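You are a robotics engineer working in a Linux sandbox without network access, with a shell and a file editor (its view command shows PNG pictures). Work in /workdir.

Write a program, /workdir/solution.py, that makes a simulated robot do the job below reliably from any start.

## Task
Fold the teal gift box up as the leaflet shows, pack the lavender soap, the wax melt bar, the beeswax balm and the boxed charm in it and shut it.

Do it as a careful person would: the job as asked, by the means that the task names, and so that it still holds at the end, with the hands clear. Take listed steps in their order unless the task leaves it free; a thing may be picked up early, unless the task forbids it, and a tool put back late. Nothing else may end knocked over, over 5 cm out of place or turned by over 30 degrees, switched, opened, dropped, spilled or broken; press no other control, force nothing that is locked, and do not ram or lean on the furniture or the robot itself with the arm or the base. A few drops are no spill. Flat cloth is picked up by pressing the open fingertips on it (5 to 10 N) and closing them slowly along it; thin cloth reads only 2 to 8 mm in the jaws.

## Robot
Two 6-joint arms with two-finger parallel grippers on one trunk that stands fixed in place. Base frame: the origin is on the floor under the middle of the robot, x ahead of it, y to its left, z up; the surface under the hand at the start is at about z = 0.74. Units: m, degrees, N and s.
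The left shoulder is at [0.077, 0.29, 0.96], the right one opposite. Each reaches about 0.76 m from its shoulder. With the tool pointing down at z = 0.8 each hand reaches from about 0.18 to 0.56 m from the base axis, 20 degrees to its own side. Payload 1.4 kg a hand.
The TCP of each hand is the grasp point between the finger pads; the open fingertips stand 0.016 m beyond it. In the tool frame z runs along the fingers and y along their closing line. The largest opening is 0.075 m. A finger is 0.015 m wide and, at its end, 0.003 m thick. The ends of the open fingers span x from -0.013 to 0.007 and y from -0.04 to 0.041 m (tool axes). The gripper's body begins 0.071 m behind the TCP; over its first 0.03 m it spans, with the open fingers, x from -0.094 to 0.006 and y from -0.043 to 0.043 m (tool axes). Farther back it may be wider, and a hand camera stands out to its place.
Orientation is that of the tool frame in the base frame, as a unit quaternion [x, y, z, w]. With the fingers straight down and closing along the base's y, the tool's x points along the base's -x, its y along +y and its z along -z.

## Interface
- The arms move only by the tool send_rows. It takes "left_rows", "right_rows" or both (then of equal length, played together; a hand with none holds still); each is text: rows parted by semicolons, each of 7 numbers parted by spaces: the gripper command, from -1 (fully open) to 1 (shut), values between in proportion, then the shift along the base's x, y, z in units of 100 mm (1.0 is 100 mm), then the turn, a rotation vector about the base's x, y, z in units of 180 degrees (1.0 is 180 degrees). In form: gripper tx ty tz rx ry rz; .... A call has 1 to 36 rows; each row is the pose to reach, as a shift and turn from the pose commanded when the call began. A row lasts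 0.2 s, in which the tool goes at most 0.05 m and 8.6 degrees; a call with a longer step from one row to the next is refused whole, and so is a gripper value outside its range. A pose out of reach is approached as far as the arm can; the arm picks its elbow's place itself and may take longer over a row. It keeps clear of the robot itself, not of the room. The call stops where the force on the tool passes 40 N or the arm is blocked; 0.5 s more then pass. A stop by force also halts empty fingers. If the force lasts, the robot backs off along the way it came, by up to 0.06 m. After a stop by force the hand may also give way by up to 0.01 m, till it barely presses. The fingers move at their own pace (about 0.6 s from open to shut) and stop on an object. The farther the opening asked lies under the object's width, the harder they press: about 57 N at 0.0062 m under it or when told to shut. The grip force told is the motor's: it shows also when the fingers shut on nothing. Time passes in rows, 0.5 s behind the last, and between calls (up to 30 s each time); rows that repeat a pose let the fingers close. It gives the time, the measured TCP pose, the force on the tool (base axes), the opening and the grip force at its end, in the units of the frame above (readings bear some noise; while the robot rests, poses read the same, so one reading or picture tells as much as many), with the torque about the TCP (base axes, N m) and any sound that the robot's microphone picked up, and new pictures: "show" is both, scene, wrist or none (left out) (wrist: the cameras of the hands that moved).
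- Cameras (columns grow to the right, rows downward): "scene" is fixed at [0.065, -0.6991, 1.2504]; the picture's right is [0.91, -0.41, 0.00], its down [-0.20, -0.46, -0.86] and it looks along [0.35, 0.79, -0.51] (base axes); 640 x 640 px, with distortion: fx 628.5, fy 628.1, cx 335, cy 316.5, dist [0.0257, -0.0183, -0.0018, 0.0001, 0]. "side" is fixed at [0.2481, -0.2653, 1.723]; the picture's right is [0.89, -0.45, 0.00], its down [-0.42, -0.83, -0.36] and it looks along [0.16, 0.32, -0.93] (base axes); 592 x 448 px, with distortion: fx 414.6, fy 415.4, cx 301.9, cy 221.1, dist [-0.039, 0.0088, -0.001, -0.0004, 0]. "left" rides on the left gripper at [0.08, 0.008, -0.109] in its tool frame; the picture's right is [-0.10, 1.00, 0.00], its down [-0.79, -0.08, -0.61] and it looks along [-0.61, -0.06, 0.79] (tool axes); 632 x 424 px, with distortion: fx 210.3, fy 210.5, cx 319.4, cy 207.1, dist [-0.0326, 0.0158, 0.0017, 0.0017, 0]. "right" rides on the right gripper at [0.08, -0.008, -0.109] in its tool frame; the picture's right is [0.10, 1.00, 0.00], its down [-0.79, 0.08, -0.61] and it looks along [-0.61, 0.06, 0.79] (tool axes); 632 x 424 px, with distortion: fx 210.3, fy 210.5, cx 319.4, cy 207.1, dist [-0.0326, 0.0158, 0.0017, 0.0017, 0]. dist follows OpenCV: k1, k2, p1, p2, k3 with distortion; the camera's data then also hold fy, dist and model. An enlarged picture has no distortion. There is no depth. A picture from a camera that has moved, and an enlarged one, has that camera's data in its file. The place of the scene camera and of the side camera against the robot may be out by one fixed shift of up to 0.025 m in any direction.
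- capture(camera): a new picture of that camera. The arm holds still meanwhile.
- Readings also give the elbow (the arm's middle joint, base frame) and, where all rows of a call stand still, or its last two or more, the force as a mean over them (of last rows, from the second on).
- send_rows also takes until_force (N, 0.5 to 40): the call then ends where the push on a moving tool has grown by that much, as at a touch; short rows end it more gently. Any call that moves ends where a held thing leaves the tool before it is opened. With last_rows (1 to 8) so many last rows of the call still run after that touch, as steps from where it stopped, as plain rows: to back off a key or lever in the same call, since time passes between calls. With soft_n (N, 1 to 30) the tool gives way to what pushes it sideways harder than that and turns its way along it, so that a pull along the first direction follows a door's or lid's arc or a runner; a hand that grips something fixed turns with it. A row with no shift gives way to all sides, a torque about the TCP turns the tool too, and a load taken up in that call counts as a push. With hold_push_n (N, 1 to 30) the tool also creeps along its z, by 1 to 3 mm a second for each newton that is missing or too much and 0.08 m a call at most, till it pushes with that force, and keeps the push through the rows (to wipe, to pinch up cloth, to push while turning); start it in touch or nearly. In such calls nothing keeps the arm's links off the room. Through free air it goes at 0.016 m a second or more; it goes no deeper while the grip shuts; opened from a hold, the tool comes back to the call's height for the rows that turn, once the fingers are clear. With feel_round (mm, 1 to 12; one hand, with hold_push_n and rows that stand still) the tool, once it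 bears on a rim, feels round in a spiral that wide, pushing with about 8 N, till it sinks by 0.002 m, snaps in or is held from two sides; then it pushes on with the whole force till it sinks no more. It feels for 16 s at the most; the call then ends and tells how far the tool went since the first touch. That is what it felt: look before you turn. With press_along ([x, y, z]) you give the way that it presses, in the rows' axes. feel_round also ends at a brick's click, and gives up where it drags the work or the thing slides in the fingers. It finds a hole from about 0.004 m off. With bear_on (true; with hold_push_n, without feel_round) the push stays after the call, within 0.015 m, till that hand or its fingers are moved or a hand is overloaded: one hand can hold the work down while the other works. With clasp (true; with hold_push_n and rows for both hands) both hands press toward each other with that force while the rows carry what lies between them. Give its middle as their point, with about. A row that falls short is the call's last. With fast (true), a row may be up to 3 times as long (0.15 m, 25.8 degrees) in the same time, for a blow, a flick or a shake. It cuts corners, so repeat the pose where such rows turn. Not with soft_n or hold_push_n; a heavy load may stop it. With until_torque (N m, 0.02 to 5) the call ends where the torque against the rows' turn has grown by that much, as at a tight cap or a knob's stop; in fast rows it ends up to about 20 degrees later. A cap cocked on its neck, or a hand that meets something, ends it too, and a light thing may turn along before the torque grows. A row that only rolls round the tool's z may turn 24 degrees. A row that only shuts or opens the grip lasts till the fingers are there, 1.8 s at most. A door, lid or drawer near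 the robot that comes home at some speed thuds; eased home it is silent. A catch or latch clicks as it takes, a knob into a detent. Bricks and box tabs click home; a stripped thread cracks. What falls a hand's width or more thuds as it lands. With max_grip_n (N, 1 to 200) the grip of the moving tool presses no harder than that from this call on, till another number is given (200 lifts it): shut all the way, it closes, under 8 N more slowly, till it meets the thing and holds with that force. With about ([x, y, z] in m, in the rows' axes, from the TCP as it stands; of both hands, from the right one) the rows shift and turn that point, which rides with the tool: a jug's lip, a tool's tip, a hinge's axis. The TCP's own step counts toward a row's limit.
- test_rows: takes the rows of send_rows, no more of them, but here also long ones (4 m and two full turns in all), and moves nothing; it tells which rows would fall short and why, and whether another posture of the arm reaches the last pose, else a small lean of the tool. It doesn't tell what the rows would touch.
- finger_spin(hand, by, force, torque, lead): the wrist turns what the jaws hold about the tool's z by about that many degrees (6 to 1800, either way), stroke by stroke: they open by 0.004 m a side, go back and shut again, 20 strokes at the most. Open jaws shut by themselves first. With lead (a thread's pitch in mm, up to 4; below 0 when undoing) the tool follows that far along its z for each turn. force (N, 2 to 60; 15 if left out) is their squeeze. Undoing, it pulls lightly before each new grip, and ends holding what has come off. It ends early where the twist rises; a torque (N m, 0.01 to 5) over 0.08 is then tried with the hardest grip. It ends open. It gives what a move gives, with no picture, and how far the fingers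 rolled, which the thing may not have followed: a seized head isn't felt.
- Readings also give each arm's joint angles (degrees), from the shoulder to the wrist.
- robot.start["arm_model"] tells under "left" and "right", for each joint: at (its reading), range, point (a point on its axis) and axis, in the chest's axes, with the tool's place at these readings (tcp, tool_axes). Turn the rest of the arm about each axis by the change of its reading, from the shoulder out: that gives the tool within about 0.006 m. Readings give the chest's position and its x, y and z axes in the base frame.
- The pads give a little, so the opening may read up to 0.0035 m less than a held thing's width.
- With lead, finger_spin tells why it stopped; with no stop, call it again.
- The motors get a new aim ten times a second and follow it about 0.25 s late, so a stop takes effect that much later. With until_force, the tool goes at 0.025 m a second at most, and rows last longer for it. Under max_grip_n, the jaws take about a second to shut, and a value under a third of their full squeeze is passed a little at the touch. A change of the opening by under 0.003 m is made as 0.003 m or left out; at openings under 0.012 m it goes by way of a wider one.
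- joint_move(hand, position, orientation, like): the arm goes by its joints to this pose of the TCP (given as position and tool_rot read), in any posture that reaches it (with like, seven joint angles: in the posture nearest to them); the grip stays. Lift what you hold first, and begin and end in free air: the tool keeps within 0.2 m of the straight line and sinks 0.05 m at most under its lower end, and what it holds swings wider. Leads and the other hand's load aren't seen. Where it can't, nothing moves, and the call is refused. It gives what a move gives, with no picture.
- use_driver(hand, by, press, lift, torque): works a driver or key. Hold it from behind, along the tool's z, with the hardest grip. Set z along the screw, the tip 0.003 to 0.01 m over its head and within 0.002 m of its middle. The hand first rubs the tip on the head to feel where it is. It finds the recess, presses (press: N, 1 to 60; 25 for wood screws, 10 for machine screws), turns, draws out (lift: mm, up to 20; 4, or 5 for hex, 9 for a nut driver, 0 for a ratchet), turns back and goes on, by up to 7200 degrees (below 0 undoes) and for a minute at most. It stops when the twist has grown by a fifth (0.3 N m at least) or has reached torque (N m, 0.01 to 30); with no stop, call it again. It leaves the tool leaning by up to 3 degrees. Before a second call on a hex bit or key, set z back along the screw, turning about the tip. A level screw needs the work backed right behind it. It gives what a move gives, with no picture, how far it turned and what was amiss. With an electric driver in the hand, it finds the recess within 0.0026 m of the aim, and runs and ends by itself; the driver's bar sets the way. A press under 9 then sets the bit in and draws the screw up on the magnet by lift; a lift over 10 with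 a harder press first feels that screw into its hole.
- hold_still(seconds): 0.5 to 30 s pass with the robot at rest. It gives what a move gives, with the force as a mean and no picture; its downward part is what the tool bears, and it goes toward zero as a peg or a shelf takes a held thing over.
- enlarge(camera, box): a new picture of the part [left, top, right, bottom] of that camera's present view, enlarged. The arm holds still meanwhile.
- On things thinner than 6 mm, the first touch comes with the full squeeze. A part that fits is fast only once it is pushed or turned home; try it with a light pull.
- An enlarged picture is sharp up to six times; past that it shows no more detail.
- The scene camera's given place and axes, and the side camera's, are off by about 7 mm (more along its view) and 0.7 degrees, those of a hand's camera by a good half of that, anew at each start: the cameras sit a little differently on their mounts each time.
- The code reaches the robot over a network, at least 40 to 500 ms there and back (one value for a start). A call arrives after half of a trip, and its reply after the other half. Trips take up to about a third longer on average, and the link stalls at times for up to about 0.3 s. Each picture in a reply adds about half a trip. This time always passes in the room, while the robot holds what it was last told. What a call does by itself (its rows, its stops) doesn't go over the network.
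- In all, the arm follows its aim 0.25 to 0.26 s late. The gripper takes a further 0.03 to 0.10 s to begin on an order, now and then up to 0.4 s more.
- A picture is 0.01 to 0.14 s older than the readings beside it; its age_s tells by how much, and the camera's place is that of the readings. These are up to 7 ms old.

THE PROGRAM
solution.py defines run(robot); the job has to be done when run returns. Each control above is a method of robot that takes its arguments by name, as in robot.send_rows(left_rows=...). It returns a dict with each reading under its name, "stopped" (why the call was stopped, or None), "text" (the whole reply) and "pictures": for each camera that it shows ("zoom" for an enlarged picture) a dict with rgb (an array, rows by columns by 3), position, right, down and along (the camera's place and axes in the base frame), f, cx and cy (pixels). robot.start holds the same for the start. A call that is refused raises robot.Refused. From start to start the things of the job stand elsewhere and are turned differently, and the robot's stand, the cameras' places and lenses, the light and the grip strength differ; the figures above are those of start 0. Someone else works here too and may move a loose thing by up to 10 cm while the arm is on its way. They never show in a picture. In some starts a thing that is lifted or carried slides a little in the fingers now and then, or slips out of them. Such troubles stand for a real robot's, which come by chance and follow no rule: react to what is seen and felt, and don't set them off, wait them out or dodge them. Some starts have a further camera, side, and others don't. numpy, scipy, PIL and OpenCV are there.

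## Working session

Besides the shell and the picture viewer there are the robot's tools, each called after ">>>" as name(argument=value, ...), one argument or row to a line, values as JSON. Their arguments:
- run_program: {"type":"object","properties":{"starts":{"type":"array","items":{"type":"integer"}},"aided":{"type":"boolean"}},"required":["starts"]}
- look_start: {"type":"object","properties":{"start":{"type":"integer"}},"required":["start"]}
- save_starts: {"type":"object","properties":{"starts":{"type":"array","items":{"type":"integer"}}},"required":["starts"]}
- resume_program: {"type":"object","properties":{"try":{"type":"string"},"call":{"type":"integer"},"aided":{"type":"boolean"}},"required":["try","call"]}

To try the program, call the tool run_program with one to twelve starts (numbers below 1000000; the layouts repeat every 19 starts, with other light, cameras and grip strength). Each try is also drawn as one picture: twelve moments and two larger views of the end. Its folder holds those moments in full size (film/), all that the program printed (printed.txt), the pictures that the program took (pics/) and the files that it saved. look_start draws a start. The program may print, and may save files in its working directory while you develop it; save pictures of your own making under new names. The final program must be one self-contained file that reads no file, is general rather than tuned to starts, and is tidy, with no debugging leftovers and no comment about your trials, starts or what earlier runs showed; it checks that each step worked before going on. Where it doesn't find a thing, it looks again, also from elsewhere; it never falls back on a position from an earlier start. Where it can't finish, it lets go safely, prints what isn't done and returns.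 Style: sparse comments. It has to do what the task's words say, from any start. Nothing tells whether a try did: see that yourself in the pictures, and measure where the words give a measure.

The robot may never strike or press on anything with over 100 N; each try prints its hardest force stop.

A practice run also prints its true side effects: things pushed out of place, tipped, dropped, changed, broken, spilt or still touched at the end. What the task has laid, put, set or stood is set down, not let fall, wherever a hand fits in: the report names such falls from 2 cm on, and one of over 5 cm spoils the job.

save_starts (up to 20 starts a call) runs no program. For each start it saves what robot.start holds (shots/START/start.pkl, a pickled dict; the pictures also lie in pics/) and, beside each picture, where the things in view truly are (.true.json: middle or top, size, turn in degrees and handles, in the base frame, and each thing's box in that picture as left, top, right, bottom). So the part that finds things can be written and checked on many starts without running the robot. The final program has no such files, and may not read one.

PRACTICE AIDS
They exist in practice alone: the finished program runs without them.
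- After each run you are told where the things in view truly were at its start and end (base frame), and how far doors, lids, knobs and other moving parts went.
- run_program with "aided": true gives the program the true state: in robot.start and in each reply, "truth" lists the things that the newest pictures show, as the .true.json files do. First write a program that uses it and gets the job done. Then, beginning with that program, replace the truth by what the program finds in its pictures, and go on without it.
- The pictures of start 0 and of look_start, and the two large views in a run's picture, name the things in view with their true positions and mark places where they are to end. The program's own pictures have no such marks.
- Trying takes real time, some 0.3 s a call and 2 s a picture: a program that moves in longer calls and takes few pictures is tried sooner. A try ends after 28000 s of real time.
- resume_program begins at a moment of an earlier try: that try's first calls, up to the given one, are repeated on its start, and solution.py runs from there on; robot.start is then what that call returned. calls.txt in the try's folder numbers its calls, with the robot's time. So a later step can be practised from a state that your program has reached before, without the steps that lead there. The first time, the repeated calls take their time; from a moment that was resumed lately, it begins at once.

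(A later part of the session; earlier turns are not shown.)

```bash
cd /workdir/dev; cat p9_job.py x_dev.py e13.py e14.py lg.py m.py
```

```text
LOCKED = {'front wall': 89.5, 'wall top': 81, 'inner wall': 98} \
    | {f'{side} {name}': 90 for side in SIDES for name in ('side', 'front ear')}


def survey(rig):
    """Finds the blank, and learns each arm's errors by looking at it from several postures."""
    rig.find_blank()
    for hand in SIDES:
        rig.look(hand)
    rig.move({hand: [rest_aim(hand)] for hand in SIDES})
    for hand, sign in SIGN.items():
        flip, trimmed = np.array([1, sign, 1]), False
        middle = np.clip(rig.box.at(40, 0) * flip, [0.36, 0, 0], [0.43, 0.1, 1])
        for shift, yaw, lean in (([-0.03, 0.12, 0.08], 0, [0, 40, 0]), ([0.1, 0.06, 0.1], -20, [-25, 0, 0]),
                                 ([-0.02, 0.03, 0.1], -70, [0, 0, 0]), ([0, 0.1, 0.1], 50, [0, 0, 0])):
            rig.travel(hand, tool_at(frame((middle + shift) * flip, attitude(yaw * sign, lean * flip))), hold=3)
            trimmed = trimmed or rig.find_fingertips(hand)
            rig.look(hand)
        rig.travel(hand, rest_aim(hand))


def begin(rig, work, pin):
    """Pins the card, and fits the stroke to where the working hand then sees it."""
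    press(rig, pin)
    rig.travel(work.hand, work.stroke.keys()[0], hold=2)
    return aimed(rig, work)


def aimed(rig, work, unsure=None):
    rig.disturb(0.005)
    rig.look(work.hand, unsure)
    return type(work.stroke)(rig.box, *work.stroke.recipe)


def pry_up(rig, name):
    for _ in range(4):
        work = plan_fold(rig, Pry, name, 28)
        rig.say('pry', name, work.hand, round(work.score, 2), work.stroke.recipe[2:])
        make_way(rig, work)
        rig.travel(work.hand, work.stroke.keys()[0], hold=2)
        if lift_edge(rig, work.hand, aimed(rig, work)):
            rig.box = rig.box.bent({name: 12})
            aimed(rig, work, {name: range(8, 30, 2)})
            return
    raise Trouble(f'the {name} does not lift')


def fold_flat(rig, name, top, spots, seconds=4):
    for _ in range(3):
        if rig.box.angles[name] < 15:
            pry_up(rig, name)
        work = plan_fold(rig, Flip, name, top)
        pin = plan_pin(rig, work, [rig.box.at(*spot, 3) for spot in spots], 22, rig.box)
        rig.plans(name, work, pin)
        turn_over(rig, work.hand, begin(rig, work, pin), rig.box.angles[name], seconds)
        let_up(rig, pin)
        # Folded nearly flat, a side bends its ears back against the card under them.
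        ears = [ear for ear, panel in PANELS.items() if panel.parent == name and ear.endswith('ear')]
        rig.box = rig.box.bent({name: SET * top} | dict.fromkeys(ears, -40))
        aimed(rig, work, {name: range(0, 120, 3)} | dict.fromkeys(ears, range(-60, 10, 4)))
        if rig.box.angles[name] > 0.5 * top:
            return
    raise Trouble(f'the {name} does not stay up')


def crease_front(rig):
    """One hand lifts the box by a side wall, so that the other can get under the front and bend it up."""
    work = plan_fold(rig, Roll, 'front wall', 90)
    hand, holder = work.hand, other(work.hand)
    haul = plan_haul(rig, rig.box, rig.box.pose, [holder]).stroke
    rig.travel(hand, rest_aim(hand))
    take_wall(rig, holder, haul)
    rig.travel(hand, work.stroke.keys()[0], hold=2)
    roll = aimed(rig, work)
    roll.crease += 0.055 * rig.box.way(PANELS[haul.name].out)
    rig.move({hand: [roll.place(-0.115, 0.02, 40), roll.place(-0.115, 0.002, 40)]})
    rig.move({holder: [haul.aim(rig.box, up=0.03)]}, step=0.015)
    rig.note('lifted', haul.name)
    rig.move({hand: [roll.place(-0.085, 0.002, 40)]}, step=0.015)
    rig.move({holder: [haul.aim(rig.box), haul.aim(rig.box, weight=6)]}, step=0.015)
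    rig.note('lowered')
    rig.move({hand: [roll.lead(angle) for angle in range(10, 61, 10)]}, step=0.01, hold=10)
    rig.note('led')
    rig.move({hand: [roll.lead(30), roll.place(-0.115, 0.03, 40), roll.keys()[0]]})
    leave_wall(rig, holder, haul)
    aimed(rig, work, {'front wall': range(0, 60, 2)})


def fold_front(rig):
    crease_front(rig)
    work = plan_fold(rig, Roll, 'front wall', 90)
    pin = plan_pin(rig, work, [rig.box.at(30, y, 3) for y in (0, 40, -40)], 22, rig.box)
    rig.plans('front', work, pin)
    roll = begin(rig, work, pin)
    rig.checkpoint('pinned')
    locked = roll_over(rig, work.hand, roll) and click_home(rig, work.hand, roll)
    let_up(rig, pin)
    rig.box = rig.box.bent(LOCKED)
    aimed(rig, work)


def fold_ear(rig, side, end, top):
    name = f'{side} {end} ear'
    work = plan_tuck(rig, rig.box, name, top, (side,))
    spots = [rig.box.at(25 if end == 'front' else -25, -SIGN[side] * 35, 3), rig.box.at(150, -SIGN[side] * 40, 3)]
    pin = plan_pin(rig, work, spots, 14, rig.box)
    rig.plans(name, work, pin)
    swing_in(rig, work.hand, begin(rig, work, pin), 3)
    let_up(rig, pin)
    rig.box = rig.box.bent({name: 0.7 * top})
    aimed(rig, work, {name: range(-60, 120, 3)})


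def bring(rig, x, y, yaw):
    goal = frame([x, y, TABLE], rz(yaw))
    for _ in range(4):
        miss = gap(rig.box.pose, goal)
        if np.linalg.norm(miss[:3]) < 0.015 and abs(miss[5]) < 0.08:
            return
        plan = plan_haul(rig, rig.box, goal)
        rig.say('haul', plan.hand, plan.stroke.name, round(plan.score, 2))
        drag(rig, plan.hand, plan.stroke)


def raise_back(rig):
    """Lifts the lid by a wing until the back crease takes a set, then leads the back wall upright."""
    boxes = [rig.box.bent({'back wall': angle, 'lid': 0.12 * angle}) for angle in np.linspace(0, 48, 7)]
    work = plan_fold(rig, Swing, 'back wall', 102)
    hand = work.hand
    lift = best([rated(rig, hand, Haul(boxes, f'{side} lid wing', 0.025, finger, lean * rig.box.way(X)), np.empty((0, 4)))
                 for side in SIDES for finger in (-1, 1) for lean in (0, 10, 20)], 'lift the lid')
    both = lift._replace(balls=np.r_[lift.balls, work.balls], ordered=np.r_[lift.ordered, work.ordered])
    pin = plan_pin(rig, both, [rig.box.at(x, 0, 3) for x in (0, -20)], 14, rig.box)
    rig.plans('back', work, pin)
    press(rig, pin)
    take_wall(rig, hand, lift.stroke, 10)
    rig.move({hand: [lift.stroke.aim(box) for box in boxes[1:]]}, step=0.02, hold=12)
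    rig.move({hand: [lift.stroke.aim(box) for box in boxes[5:1:-1]]}, step=0.02)
    rig.box = boxes[2]
    leave_wall(rig, hand, lift.stroke)
    swing = aimed(rig, work, {'back wall': range(0, 40, 2)})
    start = rig.box.angles['back wall'] + rig.box.angles['lid']
    rig.travel(hand, swing.before(start))
    rig.move({hand: [swing.lead(start, back=0.01)] + [swing.lead(a, 1) for a in np.linspace(start, swing.top, 9)]},
             step=0.02, hold=10)
    rig.move({hand: [swing.lead(angle) for angle in (85, 70, 55, 40)] + [swing.before(40)]}, step=0.02)
    rig.box = rig.box.bent({'back wall': 43, 'lid': 1})
    rig.travel(hand, rest_aim(hand))
    let_up(rig, pin)
    rig.look(pin.hand, {'back wall': range(0, 90, 2)})

import pickle, time
np.set_printoptions(suppress=True, linewidth=200, precision=2)
class Dev(Watcher):
    told={}; loud=False; clicks=0
    def __init__(s,robot):
        s.calls=0; s.log=[]; s.truth={}; s.time=0; s.views={h:[] for h in SIDES}; super().__init__(robot); s.take(robot.start)
    def take(s,r):
        if r.get('pictures'):
            for t in r.get('truth',[]): s.truth[t['name'].replace('teal gift box ','')]=t|{'call':s.calls}
    def call(s,name,**kw):
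        r=super().call(name,**kw); s.calls+=1; s.time=r.get('time',s.time); s.take(r)
        s.log.append(dict(call=s.calls,name=name,r=r,q={h:a.q.copy() for h,a in s.arms.items()},order={h:a.order.copy() for h,a in s.arms.items()},pose={h:a.pose() for h,a in s.arms.items()},mount={h:a.mount for h,a in s.arms.items()}))
        extra=[(k+': '+str(v))[:200] for k,v in r.items() if not (k in('stopped','text','time','pictures','truth') or k.startswith(('left_','right_','chest')) or 'joints allow' in k or k=='taken' or 'of its own' in k or k==r['stopped'] or k=='stops so far')]
        if r['stopped'] or extra: print('!',s.calls,(r['stopped'] or '')[:90],extra if not r['stopped'] else '')
        return r
    def checkpoint(s,name):
        pickle.dump(s.__dict__|dict(robot=None,log=[],looks=[],box=(s.box.pose,s.box.angles),arms={h:a.__dict__ for h,a in s.arms.items()}),open(name+'.pkl','wb'))
        print('checkpoint',name,'call',s.calls,'t',s.time)
    @classmethod
    def resume(c,robot,path):
        s=c.__new__(c); s.__dict__.update(pickle.load(open('/workdir/runs/'+path,'rb'))); s.robot=robot; s.box=Box(*s.box)
        for h,d in list(s.arms.items()): s.arms[h]=Arm.__new__(Arm); s.arms[h].__dict__.update(d)
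        return s
    @classmethod
    def at(c,robot,run,call):
        k=next(k for k in pickle.load(open(f'/workdir/runs/{run}/looks.pkl','rb')) if k['call']==call)
        s=c.__new__(c); s.__dict__.update(robot=robot,calls=call,log=[],truth=k['truth'],time=0,clutter={},box=Box(*k['box']),covariance=k['cov'],arms={})
        s.__dict__.update(k.get('more',{}))
        for h,d in k['arms'].items(): s.arms[h]=Arm.__new__(Arm); s.arms[h].__dict__.update(d)
        return s
    def save(s): pickle.dump(s.log,open('log.pkl','wb')); pickle.dump(getattr(s,'looks',[]),open('looks.pkl','wb'))
    def true_box(s):
        b=s.truth['teal gift box']; return Box(frame([*b['centre'][:2],TABLE],rz(b['yaw']+90)),{k:t['now'] for k,t in s.truth.items() if 'now' in t})
    def note(s,*what,cam='side'):
        s.call('capture',camera=cam); b=s.truth['teal gift box']
        print(s.calls,*what,b['centre'],b['yaw'],b['tilt'],' '.join(short(k)+'=%d'%s.truth[k]['now'] for k in NAMES[1:] if k in s.truth and s.truth[k]['call']==s.calls and abs(s.truth[k]['now']-s.told.get(k,0))>1.5 and not s.told.update({k:s.truth[k]['now']})))
    def say(s,*w):
        if 'sweep' not in w[0] or s.loud: print(s.calls,*w)
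    def plans(s,name,work,pin): print(name,work.hand,round(work.score,2),work.stroke.recipe[2:],'pin',round(pin.score,2),round(pin.stroke.weight),(carry(invert(s.box.pose),pin.stroke.spot)*1000).round()[:2],pin.stroke.R[:,2])
    def look(s,hand,unsure=None,view=None):
        view=view or s.view(hand); s.looks=getattr(s,'looks',[])
        s.looks.append(dict(call=s.calls,hand=hand,unsure=unsure,box=(s.box.pose,s.box.angles),cov=s.covariance.copy(),arms={h:copy.deepcopy(a.__dict__) for h,a in s.arms.items()},truth=copy.deepcopy(s.truth)))
        fit=super().look(hand,unsure,view); t=s.truth.get('teal gift box'); e=''
        if t and t['call']==s.calls: e=np.r_[(s.box.pose[:2,3]-t['centre'][:2])*1000,wrap(heading(s.box.pose[:3,0])-90-t['yaw'])].round().astype(int)
        tr=lambda k:'/%.0f'%s.truth[k]['now'] if k in s.truth and s.truth[k]['call']==s.calls else ''
        bad=[k for k in NAMES[1:] if k in (unsure or {}) or tr(k) and abs(s.truth[k]['now']-s.box.angles[k])>4]
        print(s.calls,' look',hand[0],'%d/%d'%support(fit.view,s.box),e,' '.join('%s=%.0f%s~%.0f'%(short(k),s.box.angles[k],tr(k),fit.spread(k)) for k in bad))
        return fit
    def items(s):
        s.call('capture',camera='side'); s.clutter={k:np.array([[*t['centre'][:2],0.735,0.035]]) for k,t in s.truth.items() if k in ITEMS}
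short=lambda k:''.join(w[0] for w in k.split())+k[-1]
ITEMS=('lavender soap','wax melt bar','beeswax balm','boxed charm')
def do_park(g,name,to):
    t=g.truth[name]; h='left' if to[1]>0 else 'right'; p=np.array([*t['centre'][:2],TABLE+0.02]); g.clutter.pop(name,0)
    n=toward_shoulder(g,h,p); yaw=heading(-n)
    if 'balm' not in name: yaw+=wrap(t['yaw']+(0 if t['size'][0]>t['size'][1] else 90)-yaw,180)
    R=next(R for R in (attitude(yaw,k*n) for k in (0,10,20,30,40)) if g.joints(h,[tool_at(frame(p+z*Z,R)) for z in (0,0.07)]))
    q=np.array([*to,p[2]+0.001]); A=lambda p,z,o:tool_at(frame(p+z*Z,R),o)
    g.travel(h,A(p,0.06,OPEN)); g.move({h:[A(p,0,OPEN)]},step=0.02); g.grip(h,0,12); print(name,g.arms[h].opening)
    g.move({h:[A(p,0.04,0),A(q,0.04,0),A(q,0.01,0),A(q,0,0)]},hold=1); g.grip(h,OPEN); g.move({h:[A(q,0.06,OPEN)]})
def front_state(g,*what):
    g.call('capture',camera='side'); a,b,c=[g.truth[k]['now'] for k in('front wall','wall top','inner wall')]
    d=lambda a:np.array([-np.cos(np.radians(a)),np.sin(np.radians(a))]); p=np.array([-76.5,1.4])+45.1*d(a)+6.9*d(a+b)+46.1*d(a+b+c)
    print(g.calls,*what,a,b,c,'tab',p,'open %.1f'%(g.arms['left'].opening*1000),g.arms['left'].force)
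SLOTS={'wax melt bar':(-30,34),'lavender soap':(27,-36),'boxed charm':(-30,-42),'beeswax balm':(27,38)}
def do_pack(g,name):
    h='left' if g.truth[name]['centre'][1]>0 else 'right'; g.clutter.pop(name,0)
    g.travel(other(h),rest_aim(other(h)))
    for k in range(2):
        t=g.truth[name]; p=np.array([*t['centre'][:2],TABLE+0.02])
        yaw=0 if 'balm' in name else wrap(t['yaw'],180); w=t['size'][1]
        A=lambda p,z,o,yaw:tool_at(frame(p+z*Z,attitude(yaw)@ry(-12)),o)
        g.travel(h,A(p,0.06,OPEN,yaw),hold=2); g.call('capture',camera=h)
    g.move({h:[A(p,0,OPEN,yaw)]},step=0.02); g.settle(h); g.grip(h,0,12); print(name,g.arms[h].opening)
    g.move({h:[A(p,0.08,0,yaw)]}); q=g.box.at(*SLOTS[name],23.5); y=wrap(heading(g.box.way(Y)),180)
    g.travel(h,A(q,0.07,0,y),hold=2); g.move({h:[A(q,0.025,0,y)]},step=0.015); g.settle(h); g.move({h:[A(q,0,0,y)]},hold=2,step=0.01); g.grip(h,w+0.006); g.move({h:[A(q,0.07,w+0.006,y)]},step=0.02)
    g.call('capture',camera=h); print('  ',carry(invert(g.true_box().pose),g.truth[name]['centre'])*1000,g.truth[name]['yaw'])
def lid_state(g,*what,cam='side'):
    g.call('capture',camera=cam); b=g.truth['teal gift box']
    print(g.calls,*what,b['centre'][:2],b['tilt'],' '.join('%s=%s'%(short(k),g.truth[k]['now'] if g.truth[k]['call']==g.calls else '?') for k in('back wall','lid','lid flap','left lid wing','right lid wing')),carry(invert(g.box.pose),g.tip('right'))*1000,g.arms['right'].force)
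def run(robot):
    g=Dev(robot)
    try:
        survey(g); g.items(); g.checkpoint('cal')
        do_park(g,'boxed charm',(0.45,-0.42)); do_park(g,'beeswax balm',(0.33,-0.42)); g.travel('right',rest_aim('right')); g.items()
        fold_flat(g,'left side',156,[(0,-25),(0,-45)],8); bring(g,0.375,0,0)
        fold_flat(g,'right side',156,[(0,25),(0,45)],8); g.checkpoint('sides')
        for sd in SIDES: fold_ear(g,sd,'back',118); fold_ear(g,sd,'front',105)
        g.checkpoint('ears')
        for sd in SIDES: fold_flat(g,sd+' lid wing',165,[(195,-SIGN[sd]*y) for y in (5,20,35)])
        g.checkpoint('wings')
        bring(g,0.39,0.0,-90); g.checkpoint('B')
        fold_front(g); g.checkpoint('front')
    finally: g.save()
def shut1(g):
    W=lambda f=0:carry(invert(g.box.pose),g.tip('left',f))*1000
    nu=Nudge(g.box,'front wall',106,0,1,8)
    g.travel('left',nu.guard(0,0.08),hold=2); g.look('left'); nu=Nudge(g.box,'front wall',106,0,1,8)
    g.move({'left':[nu.guard(0.003,0.056)]},step=0.015); g.settle('left'); g.move({'left':[nu.guard(0.004,0.048),nu.guard(0.005,0.048,9)]},step=0.005,hold=2); print(W(-1))
    sw=Swing(g.box,'back wall',180,0,-1,8); a0=g.box.angles['back wall']
    g.travel('right',sw.before(a0)); g.move({'right':[sw.lead(a0,back=0.01)]+[sw.lead(a,1) for a in np.linspace(a0,115,8)]},step=0.02,hold=3); lid_state(g,115,W(-1))
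    g.move({'right':[sw.lead(a,1.5) for a in (125,135,145)]},step=0.012,hold=2); lid_state(g,145,W(-1),cam='scene')
    g.move({'left':[nu.guard(0.005,0.05),nu.guard(-0.005,0.051),nu.guard(-0.004,0.036)]},step=0.01,hold=2); lid_state(g,'stop',W(-1))
    for a in (155,163):
        g.move({'right':[sw.lead(a,1.5)]},step=0.012,hold=2); lid_state(g,a,cam='scene' if a in(163,) else 'side')
    g.move({'left':[nu.guard(-0.025,0.04),nu.aim(55,back=0.02)]},step=0.015,hold=2)
    g.checkpoint('ajar')
    g.move({'left':[nu.aim(55)]},step=0.012,hold=2); lid_state(g,'near',W())
    for b,f in ((75,1.5),(90,3),(106,4.5)):
        g.move({'left':[nu.aim(b,force=f)],'right':[sw.lead(163,1.5,brace=f)]},step=0.005,hold=2); lid_state(g,b,W(),carry(invert(g.box.pose),tip_of(nu.aim(b)))*1000,cam='scene' if b==106 else 'side')
    g.move({'left':[nu.aim(104,168,force=4.5)],'right':[sw.lead(168,2.5,brace=4.5)]},step=0.005,hold=2); lid_state(g,168,W())
    g.move({'left':[nu.aim(90,166,back=0.02)],'right':[sw.lead(169,4)]},step=0.005,hold=2); lid_state(g,'off',W())
    g.move({'right':[sw.lead(180,8)]},step=0.005,hold=15); lid_state(g,'pressed')
    g.move({'right':[sw.lead(180),sw.lead(180,back=0.06)]},step=0.015,hold=2); lid_state(g,'released')
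    g.move({h:[rest_aim(h)] for h in SIDES})
    for k in range(2): g.call('hold_still',seconds=30); lid_state(g,'later',cam='scene' if k else 'side')
def run(robot):
    g=Dev.resume(robot,'062_start6/packed.pkl')
    try:
        shut1(g)
    finally: g.save()
import pickle,sys,numpy as np
np.set_printoptions(suppress=True,precision=1,linewidth=220)
L=pickle.load(open(f'/workdir/runs/{sys.argv[1]}/log.pkl','rb')); a,b=int(sys.argv[2]),int(sys.argv[3])
for l in L:
    r=l['r']
    if a<=l['call']<=b and 'left_position' in r and l['name'] not in('capture','enlarge'):
        for h in sys.argv[4:]: print(l['call'],r['time'],h[0],l['pose'][h][:3,3]*1000,np.degrees(l['q'][h]).round(0),np.degrees(l['order'][h]-l['q'][h]),r[h+'_wrist_force'],r[h+'_opening'])
import sys,glob,cv2,numpy as np
run,cam=sys.argv[1:3]; box=[int(x) for x in sys.argv[3].split(',')] if len(sys.argv)>3 and ',' in sys.argv[3] else None
fs=sorted(glob.glob(f'/workdir/runs/{run}/pics/*_{cam}.png'),key=lambda f:int(f.split('/')[-1].split('_')[0]))
rest=[a for a in sys.argv[3:] if ',' not in a]
if rest: fs=eval('fs['+rest[0]+']')
ims=[]
for f in fs:
    im=cv2.imread(f)
    if box: im=im[box[1]:box[3],box[0]:box[2]]
    n=int(np.ceil(np.sqrt(len(fs)))); s=min(1200/n/im.shape[1],3); im=cv2.resize(im,None,fx=s,fy=s,interpolation=cv2.INTER_CUBIC if s>1 else cv2.INTER_AREA)
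    cv2.putText(im,f.split('/')[-1][:4],(4,16),0,0.6,(0,0,255),2); ims.append(im)
ims+=[ims[0]*0]*(-len(ims)%n)
cv2.imwrite('/tmp/m.png',np.vstack([np.hstack(ims[i:i+n]) for i in range(0,len(ims),n)]))
```

```bash
cd /workdir/dev; cat p6_see.py
```

```text
class View:
    """A picture and the pose of its camera (x right, y down, z along)."""

    def __init__(self, picture, pose, blockers=()):
        self.pose = pose
        self.focal = np.array([picture['f'], picture.get('fy', picture['f'])])
        self.centre = np.array([picture['cx'], picture['cy']])
        self.dist = picture.get('dist', np.zeros(5))
        self.rgb = np.float32(picture['rgb'])
        self.blockers = np.reshape(blockers, (-1, 4))
        red, green, _ = cv2.split(self.rgb)
        self.teal = (green - red) / (green + red + 16)
        self.card = cv2.GaussianBlur(self.teal, (0, 0), 1.5) > 0.16
        dark = np.float32((self.rgb.max(-1) < 70) & ~self.card)
        self.arms = cv2.dilate(cv2.erode(dark, np.ones((7, 7))), np.ones((13, 13)))

    def project(self, points):
        local = carry(invert(self.pose), points)
        xy = local[..., :2] / np.maximum(local[..., 2:], 1e-3)
        r2 = np.minimum((xy ** 2).sum(-1, keepdims=True), 6)
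        k1, k2, p1, p2 = self.dist[:4]
        return self.centre + self.focal * (xy * (1 + k1 * r2 + k2 * r2 ** 2 + 2 * xy @ [[p2], [p1]]) + r2 * [p2, p1])

    def sample(self, image, pixels, extend=True):
        border = cv2.BORDER_REPLICATE if extend else cv2.BORDER_CONSTANT
        return cv2.remap(image, np.float32(pixels), None, cv2.INTER_LINEAR, borderMode=border)

    def verdicts(self):
        """Per pixel: 1 for card, -1 for anything else that is light, 0 for the dark of the arms."""
        return cv2.GaussianBlur(np.float32(np.where(self.card, 1, -1.0 * (self.rgb.max(-1) > 70))), (0, 0), 2)

    def shows(self, points):
        """Whether these points lie in the picture, with no arm before them."""
        pixels = self.project(points)
        seen = ((pixels > 3) & (pixels < np.array(self.teal.shape[::-1]) - 4)).all(-1)
        seen &= self.sample(self.arms, pixels[None])[0] < 0.5
        rays, balls = points - self.pose[:3, 3], self.blockers[:, :3] - self.pose[:3, 3]
        along = np.clip(unit(rays) @ balls.T, 0, np.linalg.norm(rays, axis=-1, keepdims=True))
        miss = (balls ** 2).sum(1) - 2 * along * (unit(rays) @ balls.T) + along ** 2
        return seen & (miss > self.blockers[:, 3] ** 2).all(-1)


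def panel_edges():
    """Points along all outlines: panel number, place, outward direction, and whether the card is cut there."""
    found = []
    for number, panel in enumerate(PANELS.values()):
        for hole, corners in enumerate(panel.contours):
            sense = np.sign(cv2.contourArea(np.float32(corners[:, :2]), True)) * (-1 if hole else 1)
            for a, b in zip(corners, np.roll(corners, -1, 0)):
                out, count = np.cross(unit(b - a), Z) * sense, int(np.linalg.norm(b - a) / 0.0045)
                found += [[number, *(a + (b - a) * (k + 0.5) / count), *out] for k in range(count)]
    found = np.array(found)
    beyond = found[:, 1:4] + 0.001 * found[:, 4:]
    return found[:, 0].astype(int), found[:, 1:4], found[:, 4:], ~np.any([p.covers(beyond) for p in PANELS.values()], 0)


OWNER, EDGE, OUTWARD, CUT = panel_edges()
NAMES = list(PANELS)


def hinges_of(name):
    return [] if name == 'base' else [name] + hinges_of(PANELS[name].parent)


MOVES = np.array([[hinge in hinges_of(name) for hinge in NAMES] for name in NAMES])


def card_depth(frames, eye, points):
    """How far along each ray, as a share of the way to its point, the nearest card lies."""
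    nearest = np.full(len(points), np.inf)
    for name, panel in PANELS.items():
        back = invert(frames[name])
        start, rays = carry(back, eye), (points - eye) @ back[:3, :3].T
        share = (CARD / 2 - start[2]) / (rays[:, 2] + 1e-12)
        hit = (share > 0) & panel.covers(start + share[:, None] * rays)
        nearest[hit] = np.minimum(nearest[hit], share[hit])
    return nearest


Marks = namedtuple('Marks', 'owner point across pixel normal stripe cut')


def expected_marks(view, box):
    """Edges that the view should show: steps from teal to other things, and pale cut edges between teal faces."""
    frames, eye = box.frames(), view.pose[:3, 3]
    poses = np.array([frames[name] for name in NAMES])[OWNER]
    points = np.einsum('nij,nj->ni', poses[:, :3, :3], EDGE) + poses[:, :3, 3]
    planes = np.array([invert(frames[name])[2] for name in NAMES]) - [0, 0, 0, CARD / 2]
    edge_on = planes[np.abs(planes @ [*eye, 1]) < 0.016]
    keep = np.flatnonzero(view.shows(points) & (np.abs(points @ edge_on[:, :3].T + edge_on[:, 3]) > 0.003).all(1))
    points, faces = points[keep], poses[keep, :3, 2]
    outward = np.einsum('nij,nj->ni', poses[keep, :3, :3], OUTWARD[keep])
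    rays = points - eye
    across = unit(np.cross(rays, np.cross(faces, outward)))
    across *= np.sign((across * outward).sum(1, keepdims=True))
    near_face = -CARD / 2 * np.sign((faces * rays).sum(1)) * (faces * across).sum(1)
    pixel = view.project(points)
    normal = (view.project(points + MM * across) - pixel) / MM
    along = unit(view.project(points + MM * np.cross(faces, outward)) - pixel)
    normal -= along * (normal * along).sum(1, keepdims=True)
    scale = np.linalg.norm(normal, axis=1) + 1e-9
    probes = [points + across * offset[:, None] for offset in
              (0 * scale, np.abs(near_face) + 2.5 / scale, np.abs(near_face) + 4.5 / scale, near_face - 2.5 / scale)]
    here, outside, further, inside = card_depth(frames, eye, np.vstack(probes)).reshape(4, -1)
    hidden = 1 - 0.006 / np.linalg.norm(rays, axis=1)
    width = -2 * near_face * scale
    stripe = np.isfinite(outside)
    good = (np.minimum(here, outside) > hidden) & np.isfinite(inside) \
        & np.where(stripe, CUT[keep] & (width > 1.6), np.isinf(further))
    points += across * np.where(stripe | ~CUT[keep], 0, near_face)[:, None]
    marks = OWNER[keep], points, across / scale[:, None], view.project(points), unit(normal), stripe * width, CUT[keep]
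    return Marks(*(field[good] for field in marks))


def responses(view, marks, reach):
    """How well each mark fits at each half-pixel offset along its normal."""
    pad = 8
    offsets = np.arange(-2 * (reach + pad), 2 * (reach + pad) + 1) / 2
    lines = marks.pixel[:, None] + offsets[:, None] * marks.normal[:, None]
    along = marks.normal[:, None, ::-1] * [1, -1]
    teal = np.mean([view.sample(view.teal, lines + k * along) for k in (-1.5, 0, 1.5)], 0)
    teal = np.clip(teal / max(0.08, 0.6 * np.percentile(teal, 80)), 0, 1)
    columns = np.arange(2 * pad, len(offsets) - 2 * pad)
    span = np.minimum(np.round(marks.stripe + 3), 2 * pad).astype(int)[:, None]
    before, after = (np.take_along_axis(teal, columns + k * span, 1) for k in (-1, 1))
    middle = (teal[:, columns - 1] + teal[:, columns] + teal[:, columns + 1]) / 3
    step = (before + teal[:, columns - 1] - after - teal[:, columns + 1]) / 2
    return offsets[columns], np.where(marks.stripe[:, None] > 0, np.minimum(before, after) - middle, step)


def support(view, box, reach=2):
    """The number of marks that the picture bears out, and the number expected."""
    marks = expected_marks(view, box)
    if not len(marks.owner):
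        return 0.0, 0
    return np.clip(responses(view, marks, reach)[1].max(1) / 0.5, 0, 1).sum(), len(marks.owner)


def merit(view, box):
    found, expected = support(view, box)
    return found - 0.45 * expected


ARM_SPREAD = np.r_[np.radians([0.8, 0.8, 0.8, 3, 3, 3]), 0.004, 0.004, 0.004]
POSTURE_SPREAD = np.radians([0.1, 0.1, 0.12, 0.3, 0.3, 0.3])
PLACE, KEPT, ANGLES, POSTURE = slice(0, 3), slice(0, 21), slice(21, 36), slice(36, 42)
ARM_ERRORS = {'left': slice(3, 12), 'right': slice(12, 21)}


class Fit:
    """One step of a Kalman filter over the box's place and the arms' errors, with the folds' angles fitted alongside."""

    def __init__(self, view, arm, box, covariance, doubt):
        self.view, self.arm, self.prior, self.doubt = copy.copy(view), arm, box, doubt
        loose = [doubt.get(name, 4 if box.angles[name] else 0.5) for name in NAMES]
        self.covariance = np.diag(np.r_[np.zeros(KEPT.stop), np.radians(loose), POSTURE_SPREAD] ** 2)
        self.covariance[KEPT, KEPT] = covariance
        self.state = np.zeros(POSTURE.stop)
        self.update()

    def update(self):
        arm, state = self.arm, self.state
        errors = state[ARM_ERRORS[arm.side]]
        tool, self.jacobian = arm.jacobian(arm.q + arm.offset + errors[:6] + state[POSTURE])
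        self.tool = frame(arm.shift + errors[6:]) @ tool
        self.view.pose = self.tool @ arm.mount
        changes = dict(zip(NAMES, np.degrees(state[ANGLES])))
        self.box = Box(nudged(self.prior.pose, np.r_[state[:2], 0, 0, 0, state[2]]),
                       {name: angle + changes[name] * (name in self.doubt or angle != 0)
                        for name, angle in self.prior.angles.items()})

    def slopes(self, marks):
        """Pixels by which each mark moves with each part of the state."""
        frames = self.box.frames()
        creases = np.array([carry(frames[name], panel.crease) for name, panel in PANELS.items()])
        axes = np.array([frames[name][:3, :3] @ panel.axis for name, panel in PANELS.items()])
        pull = marks.across / (marks.across ** 2).sum(1, keepdims=True)
        joints = -np.c_[pull, np.cross(marks.point - self.tool[:3, 3], pull)] @ self.jacobian
        J = np.zeros((len(pull), POSTURE.stop))
        J[:, PLACE] = np.c_[pull[:, :2], np.cross(marks.point - self.box.pose[:3, 3], pull)[:, 2]]
        J[:, ANGLES] = MOVES[marks.owner] * (np.cross(marks.point[:, None] - creases, pull[:, None]) * axes).sum(2)
        J[:, ARM_ERRORS[self.arm.side]] = np.c_[joints, -pull]
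        J[:, POSTURE] = joints
        return J

    def improve(self, reaches):
        precision = self.precision = np.linalg.inv(self.covariance)
        for reach in reaches:
            marks = expected_marks(self.view, self.box)
            if not len(marks.owner):
                return
            offsets, fits = responses(self.view, marks, reach)
            peak = (fits * np.exp(-(offsets / reach) ** 2)).argmax(1)
            near = np.maximum(fits - 0.15, 0) ** 2 * (np.abs(offsets - offsets[peak, None]) <= 1.5) + 1e-9
            miss = near @ offsets / near.sum(1)
            weight = (fits[np.arange(len(peak)), peak] > 0.3) * np.where(marks.cut, 1, 0.25) / (0.5 + reach / 3) ** 2
            J, step = self.slopes(marks), np.zeros(POSTURE.stop)
            for _ in range(5):
                w = weight / (1 + ((miss - J @ step) / (reach / 4)) ** 2)
                self.precision = J.T @ (J * w[:, None]) + precision
                step = np.linalg.solve(self.precision, J.T @ (w * miss) - precision @ self.state)
            self.state += step
            self.update()

    @property
    def merit(self):
        return merit(self.view, self.box)

    def try_angles(self, name, angles):
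        now = self.box.angles[name]
        angle = max(angles, key=lambda a: merit(self.view, self.box.bent({name: a})) - 0.01 * abs(a - now))
        self.prior = self.prior.bent({name: angle})
        self.state[ANGLES.start + NAMES.index(name)] = 0
        self.update()

    def trusted(self):
        found, expected = support(self.view, self.box)
        return found > 30 and found > 0.68 * expected

    def spread(self, name):
        k = ANGLES.start + NAMES.index(name)
        return np.degrees(np.sqrt(np.linalg.inv(self.precision)[k, k]))


def locate(views, box, span, swing):
    """Searches for the place at which the box's outline best matches the teal in the views."""
    frames, back = box.frames(), invert(box.pose)
    poses = np.array([frames[name] for name in NAMES])[OWNER[::4]]
    inner, outer = (np.einsum('nij,nj->ni', poses[:, :3, :3], EDGE[::4] + k * OUTWARD[::4]) + poses[:, :3, 3]
                    for k in (-0.01, 0.014))
    probes = []
    for view in views:
        beyond = outer[np.isinf(card_depth(frames, view.pose[:3, 3], outer))]
        votes = np.r_[np.full(len(inner), len(beyond) / len(inner)), -np.ones(len(beyond))]
        probes.append((view, view.verdicts(), carry(back, np.vstack([inner, beyond])), votes))
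    pose = box.pose
    for reach, step, sweep, angle_step in ((span, 0.016, swing, 8), (0.016, 0.004, 8, 2)):
        steps = np.arange(-reach, reach + MM, step)
        shifts = np.array([(x, y, 0) for x in steps for y in steps])
        found = []
        for angle in np.arange(-sweep, sweep + 1, angle_step):
            turned = frame(pose[:3, 3], rz(angle) @ pose[:3, :3])
            scores = sum(view.sample(verdicts, view.project(carry(turned, points) + shifts[:, None]), False) @ votes
                         for view, verdicts, points, votes in probes)
            found.append((scores.max(), frame(shifts[scores.argmax()]) @ turned))
        pose = max(found, key=lambda entry: entry[0])[1]
    return Box(pose, box.angles)


class Watcher(Rig):
    """A rig that follows the box with its hand cameras."""

    def __init__(self, robot):
        super().__init__(robot)
        self.covariance = np.diag(np.r_[0.03, 0.03, 0.15, ARM_SPREAD, ARM_SPREAD] ** 2)
        # The shift makes up for what the joint offsets do to the fingertips in the middle of the table.
        for hand, arm in self.arms.items():
            mixing, part = np.eye(9), ARM_ERRORS[hand]
            middle = self.joints(hand, [tool_at(frame([0.38, 0.1 * SIGN[hand], 0.8], DOWN))])[0]
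            mixing[6:, :6] = -arm.jacobian(middle)[1][:3]
            self.covariance[part, part] = mixing @ self.covariance[part, part] @ mixing.T

    def view(self, hand):
        picture = self.call('capture', camera=hand)['pictures'][hand]
        self.arms[hand].read_camera(picture)
        pose = self.arms[hand].pose() @ self.arms[hand].mount
        balls = np.vstack([body(arm, arm.q, arm.opening) for arm in self.arms.values()])
        return View(picture, pose, balls[np.linalg.norm(balls[:, :3] - pose[:3, 3], axis=1) > balls[:, 3] + 0.03])

    def disturb(self, distance):
        self.covariance[PLACE, PLACE] += np.diag([distance, distance, 6 * distance]) ** 2

    def fitted(self, hand, view, box, unsure, afresh):
        covariance = self.covariance.copy()
        covariance[PLACE, PLACE] += afresh * np.diag([0.03, 0.03, 0.15]) ** 2
        fit = Fit(view, self.arms[hand], box, covariance, dict.fromkeys(unsure, 8))
        fit.improve((32, 24, 16, 10, 6, 4))
        for name, angles in unsure.items():
            fit.try_angles(name, angles)
        fit.improve((6, 4, 3, 3))
        return fit

    def look(self, hand, unsure=None, view=None):
        """Updates the box from this hand's camera; unsure gives the angles to be tried for some folds."""
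        unsure, view = unsure or {}, view or self.view(hand)
        fit = self.fitted(hand, view, self.box, unsure, False)
        if not fit.trusted():
            fit = self.fitted(hand, view, locate([view], self.box, 0.12, 32), unsure, True)
        if not fit.trusted():
            raise Trouble('the box is not seen where it should be')
        self.accept(fit)
        return fit

    def find_blank(self):
        views = [self.view(hand) for hand in SIDES]
        guesses = [locate(views, Box(frame([0.42, 0, TABLE], rz(yaw))), 0.2, 48) for yaw in range(0, 360, 90)]
        fits = [[self.fitted(hand, view, guess, {}, True) for hand, view in zip(SIDES, views)] for guess in guesses]
        fit = max(max(fits, key=lambda pair: sum(fit.merit for fit in pair)), key=lambda fit: fit.merit)
        if not fit.trusted():
            raise Trouble('the flat box is not seen')
        self.accept(fit)

    def accept(self, fit):
        self.box, self.covariance = fit.box, np.linalg.inv(fit.precision)[KEPT, KEPT]
        for hand, arm in self.arms.items():
            errors = fit.state[ARM_ERRORS[hand]]
            arm.offset, arm.shift = arm.offset + errors[:6], arm.shift + errors[6:]
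        fit.arm.local = fit.state[POSTURE]

    def find_fingertips(self, hand):
        """Trims the camera's place on the hand by where it shows the two fingertips."""
        arm = self.arms[hand]
        view = View(self.call('enlarge', camera=hand, box=[225, 145, 415, 272])['pictures']['zoom'], arm.mount)
        bright = cv2.GaussianBlur(view.rgb.max(-1), (0, 0), 0.8)
        r, rows, misses = int(view.focal[0] * 0.075), [], []
        for finger in (-1, 1):
            point = np.array([0.0055, finger * (arm.opening / 2 + 0.003), 0.016])
            pixel = view.project(point)
            slopes = (view.project(point + 1e-4 * np.eye(3)) - pixel).T / 1e-4
            corner = np.maximum(pixel.astype(int) - r, 0)
            patch = bright[corner[1]:int(pixel[1] + 1.5 * r), corner[0]:int(pixel[0] + r)]
            dark, light = np.percentile(patch[-r // 3:], 5), np.median(patch[:r // 3])
            _, labels, stats, _ = cv2.connectedComponentsWithStats(np.uint8(patch < dark + 0.55 * (light - dark)))
            if light < dark + 25 or len(stats) < 2:
                return False
            spots, up = np.argwhere(labels == 1 + stats[1:, 4].argmax())[:, ::-1] + corner, unit(slopes[:, 0])
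            heights = spots @ up
            apex = spots[heights > heights.max() - view.focal[0] * 0.004].mean(0)
            rows.append(-slopes)
            misses.append(apex + up * (heights.max() + 0.3 - apex @ up) - pixel)
        J, miss = np.vstack(rows), np.concatenate(misses)
        shift = np.linalg.lstsq(J, miss, rcond=None)[0]
        if np.linalg.norm(shift) > 0.014 or np.abs(miss - J @ shift).max() > view.focal[0] * 0.005:
            return False
        arm.mount = frame(shift) @ arm.mount
        return True
```

```bash
cd /workdir/dev; cat ../runs/063_start6/printed.txt; python3 lg.py 063_start6 447 472 right; python3 m.py 063_start6 scene
```

```text
440  look l 234/269 [2 3 0] lfp=53/58~3
[-70.19  -1.74  47.15]
447 115 [-69.07  -1.4   47.1 ] [0.38, 0.03] 0 bwl=? ld=25.9 lfp=58.4 llwg=100.6 rlwg=100.2 [ 27.57  -2.1  158.47] [-3.5 -3.4  0.3]
449 145 [-69.    -1.33  47.12] [0.38, 0.03] 0 bwl=90.5 ld=57.1 lfp=58.4 llwg=100.6 rlwg=100.2 [30.51 -0.76 87.27] [0.  0.3 2.8]
451 stop [-77.3   -2.14  45.05] [0.379, 0.03] 0 bwl=90.5 ld=57.2 lfp=58.4 llwg=100.6 rlwg=100.2 [30.54 -0.52 86.3 ] [0.  0.3 2.9]
453 155 [0.38, 0.03] 0 bwl=90.5 ld=62.9 lfp=58.4 llwg=100.6 rlwg=100.2 [36.87 -0.88 71.64] [0.4 0.  8.2]
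455 163 [0.38, 0.03] 0 bwl=90.6 ld=70.2 lfp=58.4 llwg=? rlwg=100.2 [37.   -0.5  70.55] [-0.9 -0.5 12.4]
checkpoint ajar call 456 t 894.8
458 near [-85.56  -0.55  73.7 ] [0.38, 0.03] 0 bwl=90.6 ld=72.3 lfp=58.4 llwg=? rlwg=100.2 [36.97 -0.49 70.26] [-1.7 -1.1 11.6]
460 75 [-79.52  -1.57  65.53] [-77.95  -0.    67.43] [0.38, 0.03] 0 bwl=90.6 ld=73.6 lfp=62.6 llwg=? rlwg=100.2 [35.61 -1.18 70.61] [-1.7 -1.4 11. ]
462 90 [-72.01  -1.51  63.33] [-71.97  -0.    63.56] [0.38, 0.03] 0 bwl=90.6 ld=73.3 lfp=78.3 llwg=? rlwg=100.2 [34.1  -2.13 71.  ] [-2.1 -2.7 11.4]
464 106 [-67.57  -1.46  62.79] [-64.72   0.    61.28] [0.38, 0.03] 0 bwl=90.5 ld=74.5 lfp=83.9 llwg=? rlwg=100.2 [33.57 -2.19 70.93] [-2.4 -4.8 11.5]
466 168 [-68.82   0.19  54.08] [0.38, 0.03] 0 bwl=90.6 ld=74.0 lfp=89.0 llwg=? rlwg=100.2 [33.65 -2.4  70.7 ] [-1.8 -6.  16.1]
468 off [-92.97  -0.69  54.16] [0.38, 0.031] 0 bwl=90.6 ld=82.3 lfp=57.4 llwg=? rlwg=100.2 [35.58 -1.25 68.27] [-2.7 -2.6 17.3]
470 pressed [0.38, 0.031] 0 bwl=90.6 ld=83.7 lfp=50.3 llwg=? rlwg=100.2 [35.95 -1.34 67.13] [-4.  -4.  27.2]
472 released [0.38, 0.031] 0 bwl=79.9 ld=62.1 lfp=50.4 llwg=100.6 rlwg=100.2 [47.33  0.21 92.36] [ 0.1 -0.9 -1.3]
475 later [0.38, 0.031] 0 bwl=51.4 ld=49.2 lfp=50.5 llwg=100.6 rlwg=100.2 [339.1  -45.16 176.84] [ 0.7  0.5 -0.6]
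477 later [0.38, 0.031] 0 bwl=51.4 ld=49.2 lfp=50.5 llwg=100.6 rlwg=100.2 [339.42 -44.02 178.22] [-0.3  0.6 -0.7]
448 886.7 r [381.4  -1.5 841.9] [33. 33. 99. 28. 74. 39.] [-0.4  1.7  0.7 -0.2  0.2 -1.2] [0.0, 0.3, 2.8] 0.0644
450 889.4 r [381.7  -1.5 841. ] [33. 33. 99. 28. 74. 39.] [-0.3  1.6  0.6  0.2  0.3 -1. ] [0.0, 0.3, 2.9] 0.0644
452 891.0 r [381.1  -8.  826.2] [ 32.  34. 102.  25.  73.  38.] [-0.3  2.   1.3 -0.7  1.2 -1.5] [0.4, 0.0, 8.2] 0.0746
454 892.5 r [381.5  -8.4 824.9] [ 31.  34. 103.  23.  72.  38.] [-0.3  3.2  1.7 -1.5  2.4 -1.7] [-0.9, -0.5, 12.4] 0.0746
456 894.8 r [381.5  -8.3 824.8] [ 31.  34. 103.  23.  72.  38.] [-0.3  3.2  1.6 -1.3  2.5 -1.6] [-0.3, -0.5, 11.2] 0.0746
457 896.3 r [381.5  -8.4 824.6] [ 31.  34. 103.  23.  72.  38.] [-0.2  3.2  1.5 -1.2  2.5 -1.7] [-1.7, -1.1, 11.6] 0.0746
459 898.0 r [380.9  -7.1 824.9] [ 32.  34. 103.  23.  72.  38.] [-0.   3.1  1.3 -2.2  1.6 -1.4] [-1.7, -1.4, 11.0] 0.0746
461 899.6 r [379.9  -5.6 825.3] [ 32.  34. 103.  23.  71.  38.] [ 0.2  3.   1.1 -3.1  0.9 -1.1] [-2.1, -2.7, 11.4] 0.0746
463 901.3 r [379.9  -5.1 825.2] [ 32.  34. 103.  23.  71.  38.] [ 0.5  2.8  0.9 -4.1  0.  -0.7] [-2.4, -4.8, 11.5] 0.0749
465 903.2 r [379.7  -5.2 825. ] [ 32.  34. 103.  23.  71.  38.] [ 0.8  3.9  1.3 -4.9  0.6 -0.4] [-1.8, -6.0, 16.1] 0.0746
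467 905.7 r [380.8  -7.1 822.6] [ 32.  34. 103.  22.  72.  38.] [ 0.   4.5  2.1 -1.6  3.7 -1.4] [-2.7, -2.6, 17.3] 0.0742
469 910.1 r [380.6  -7.7 821.3] [ 31.  35. 103.  22.  70.  38.] [ 0.1  7.1  3.2 -1.9  6.8 -2.3] [-4.0, -4.0, 27.2] 0.0739
471 912.8 r [382.1 -18.2 847. ] [ 31.  31. 101.  29.  73.  37.] [ 0.2 -1.1 -1.3  1.3  0.7 -0.5] [0.1, -0.9, -1.3] 0.0749
```

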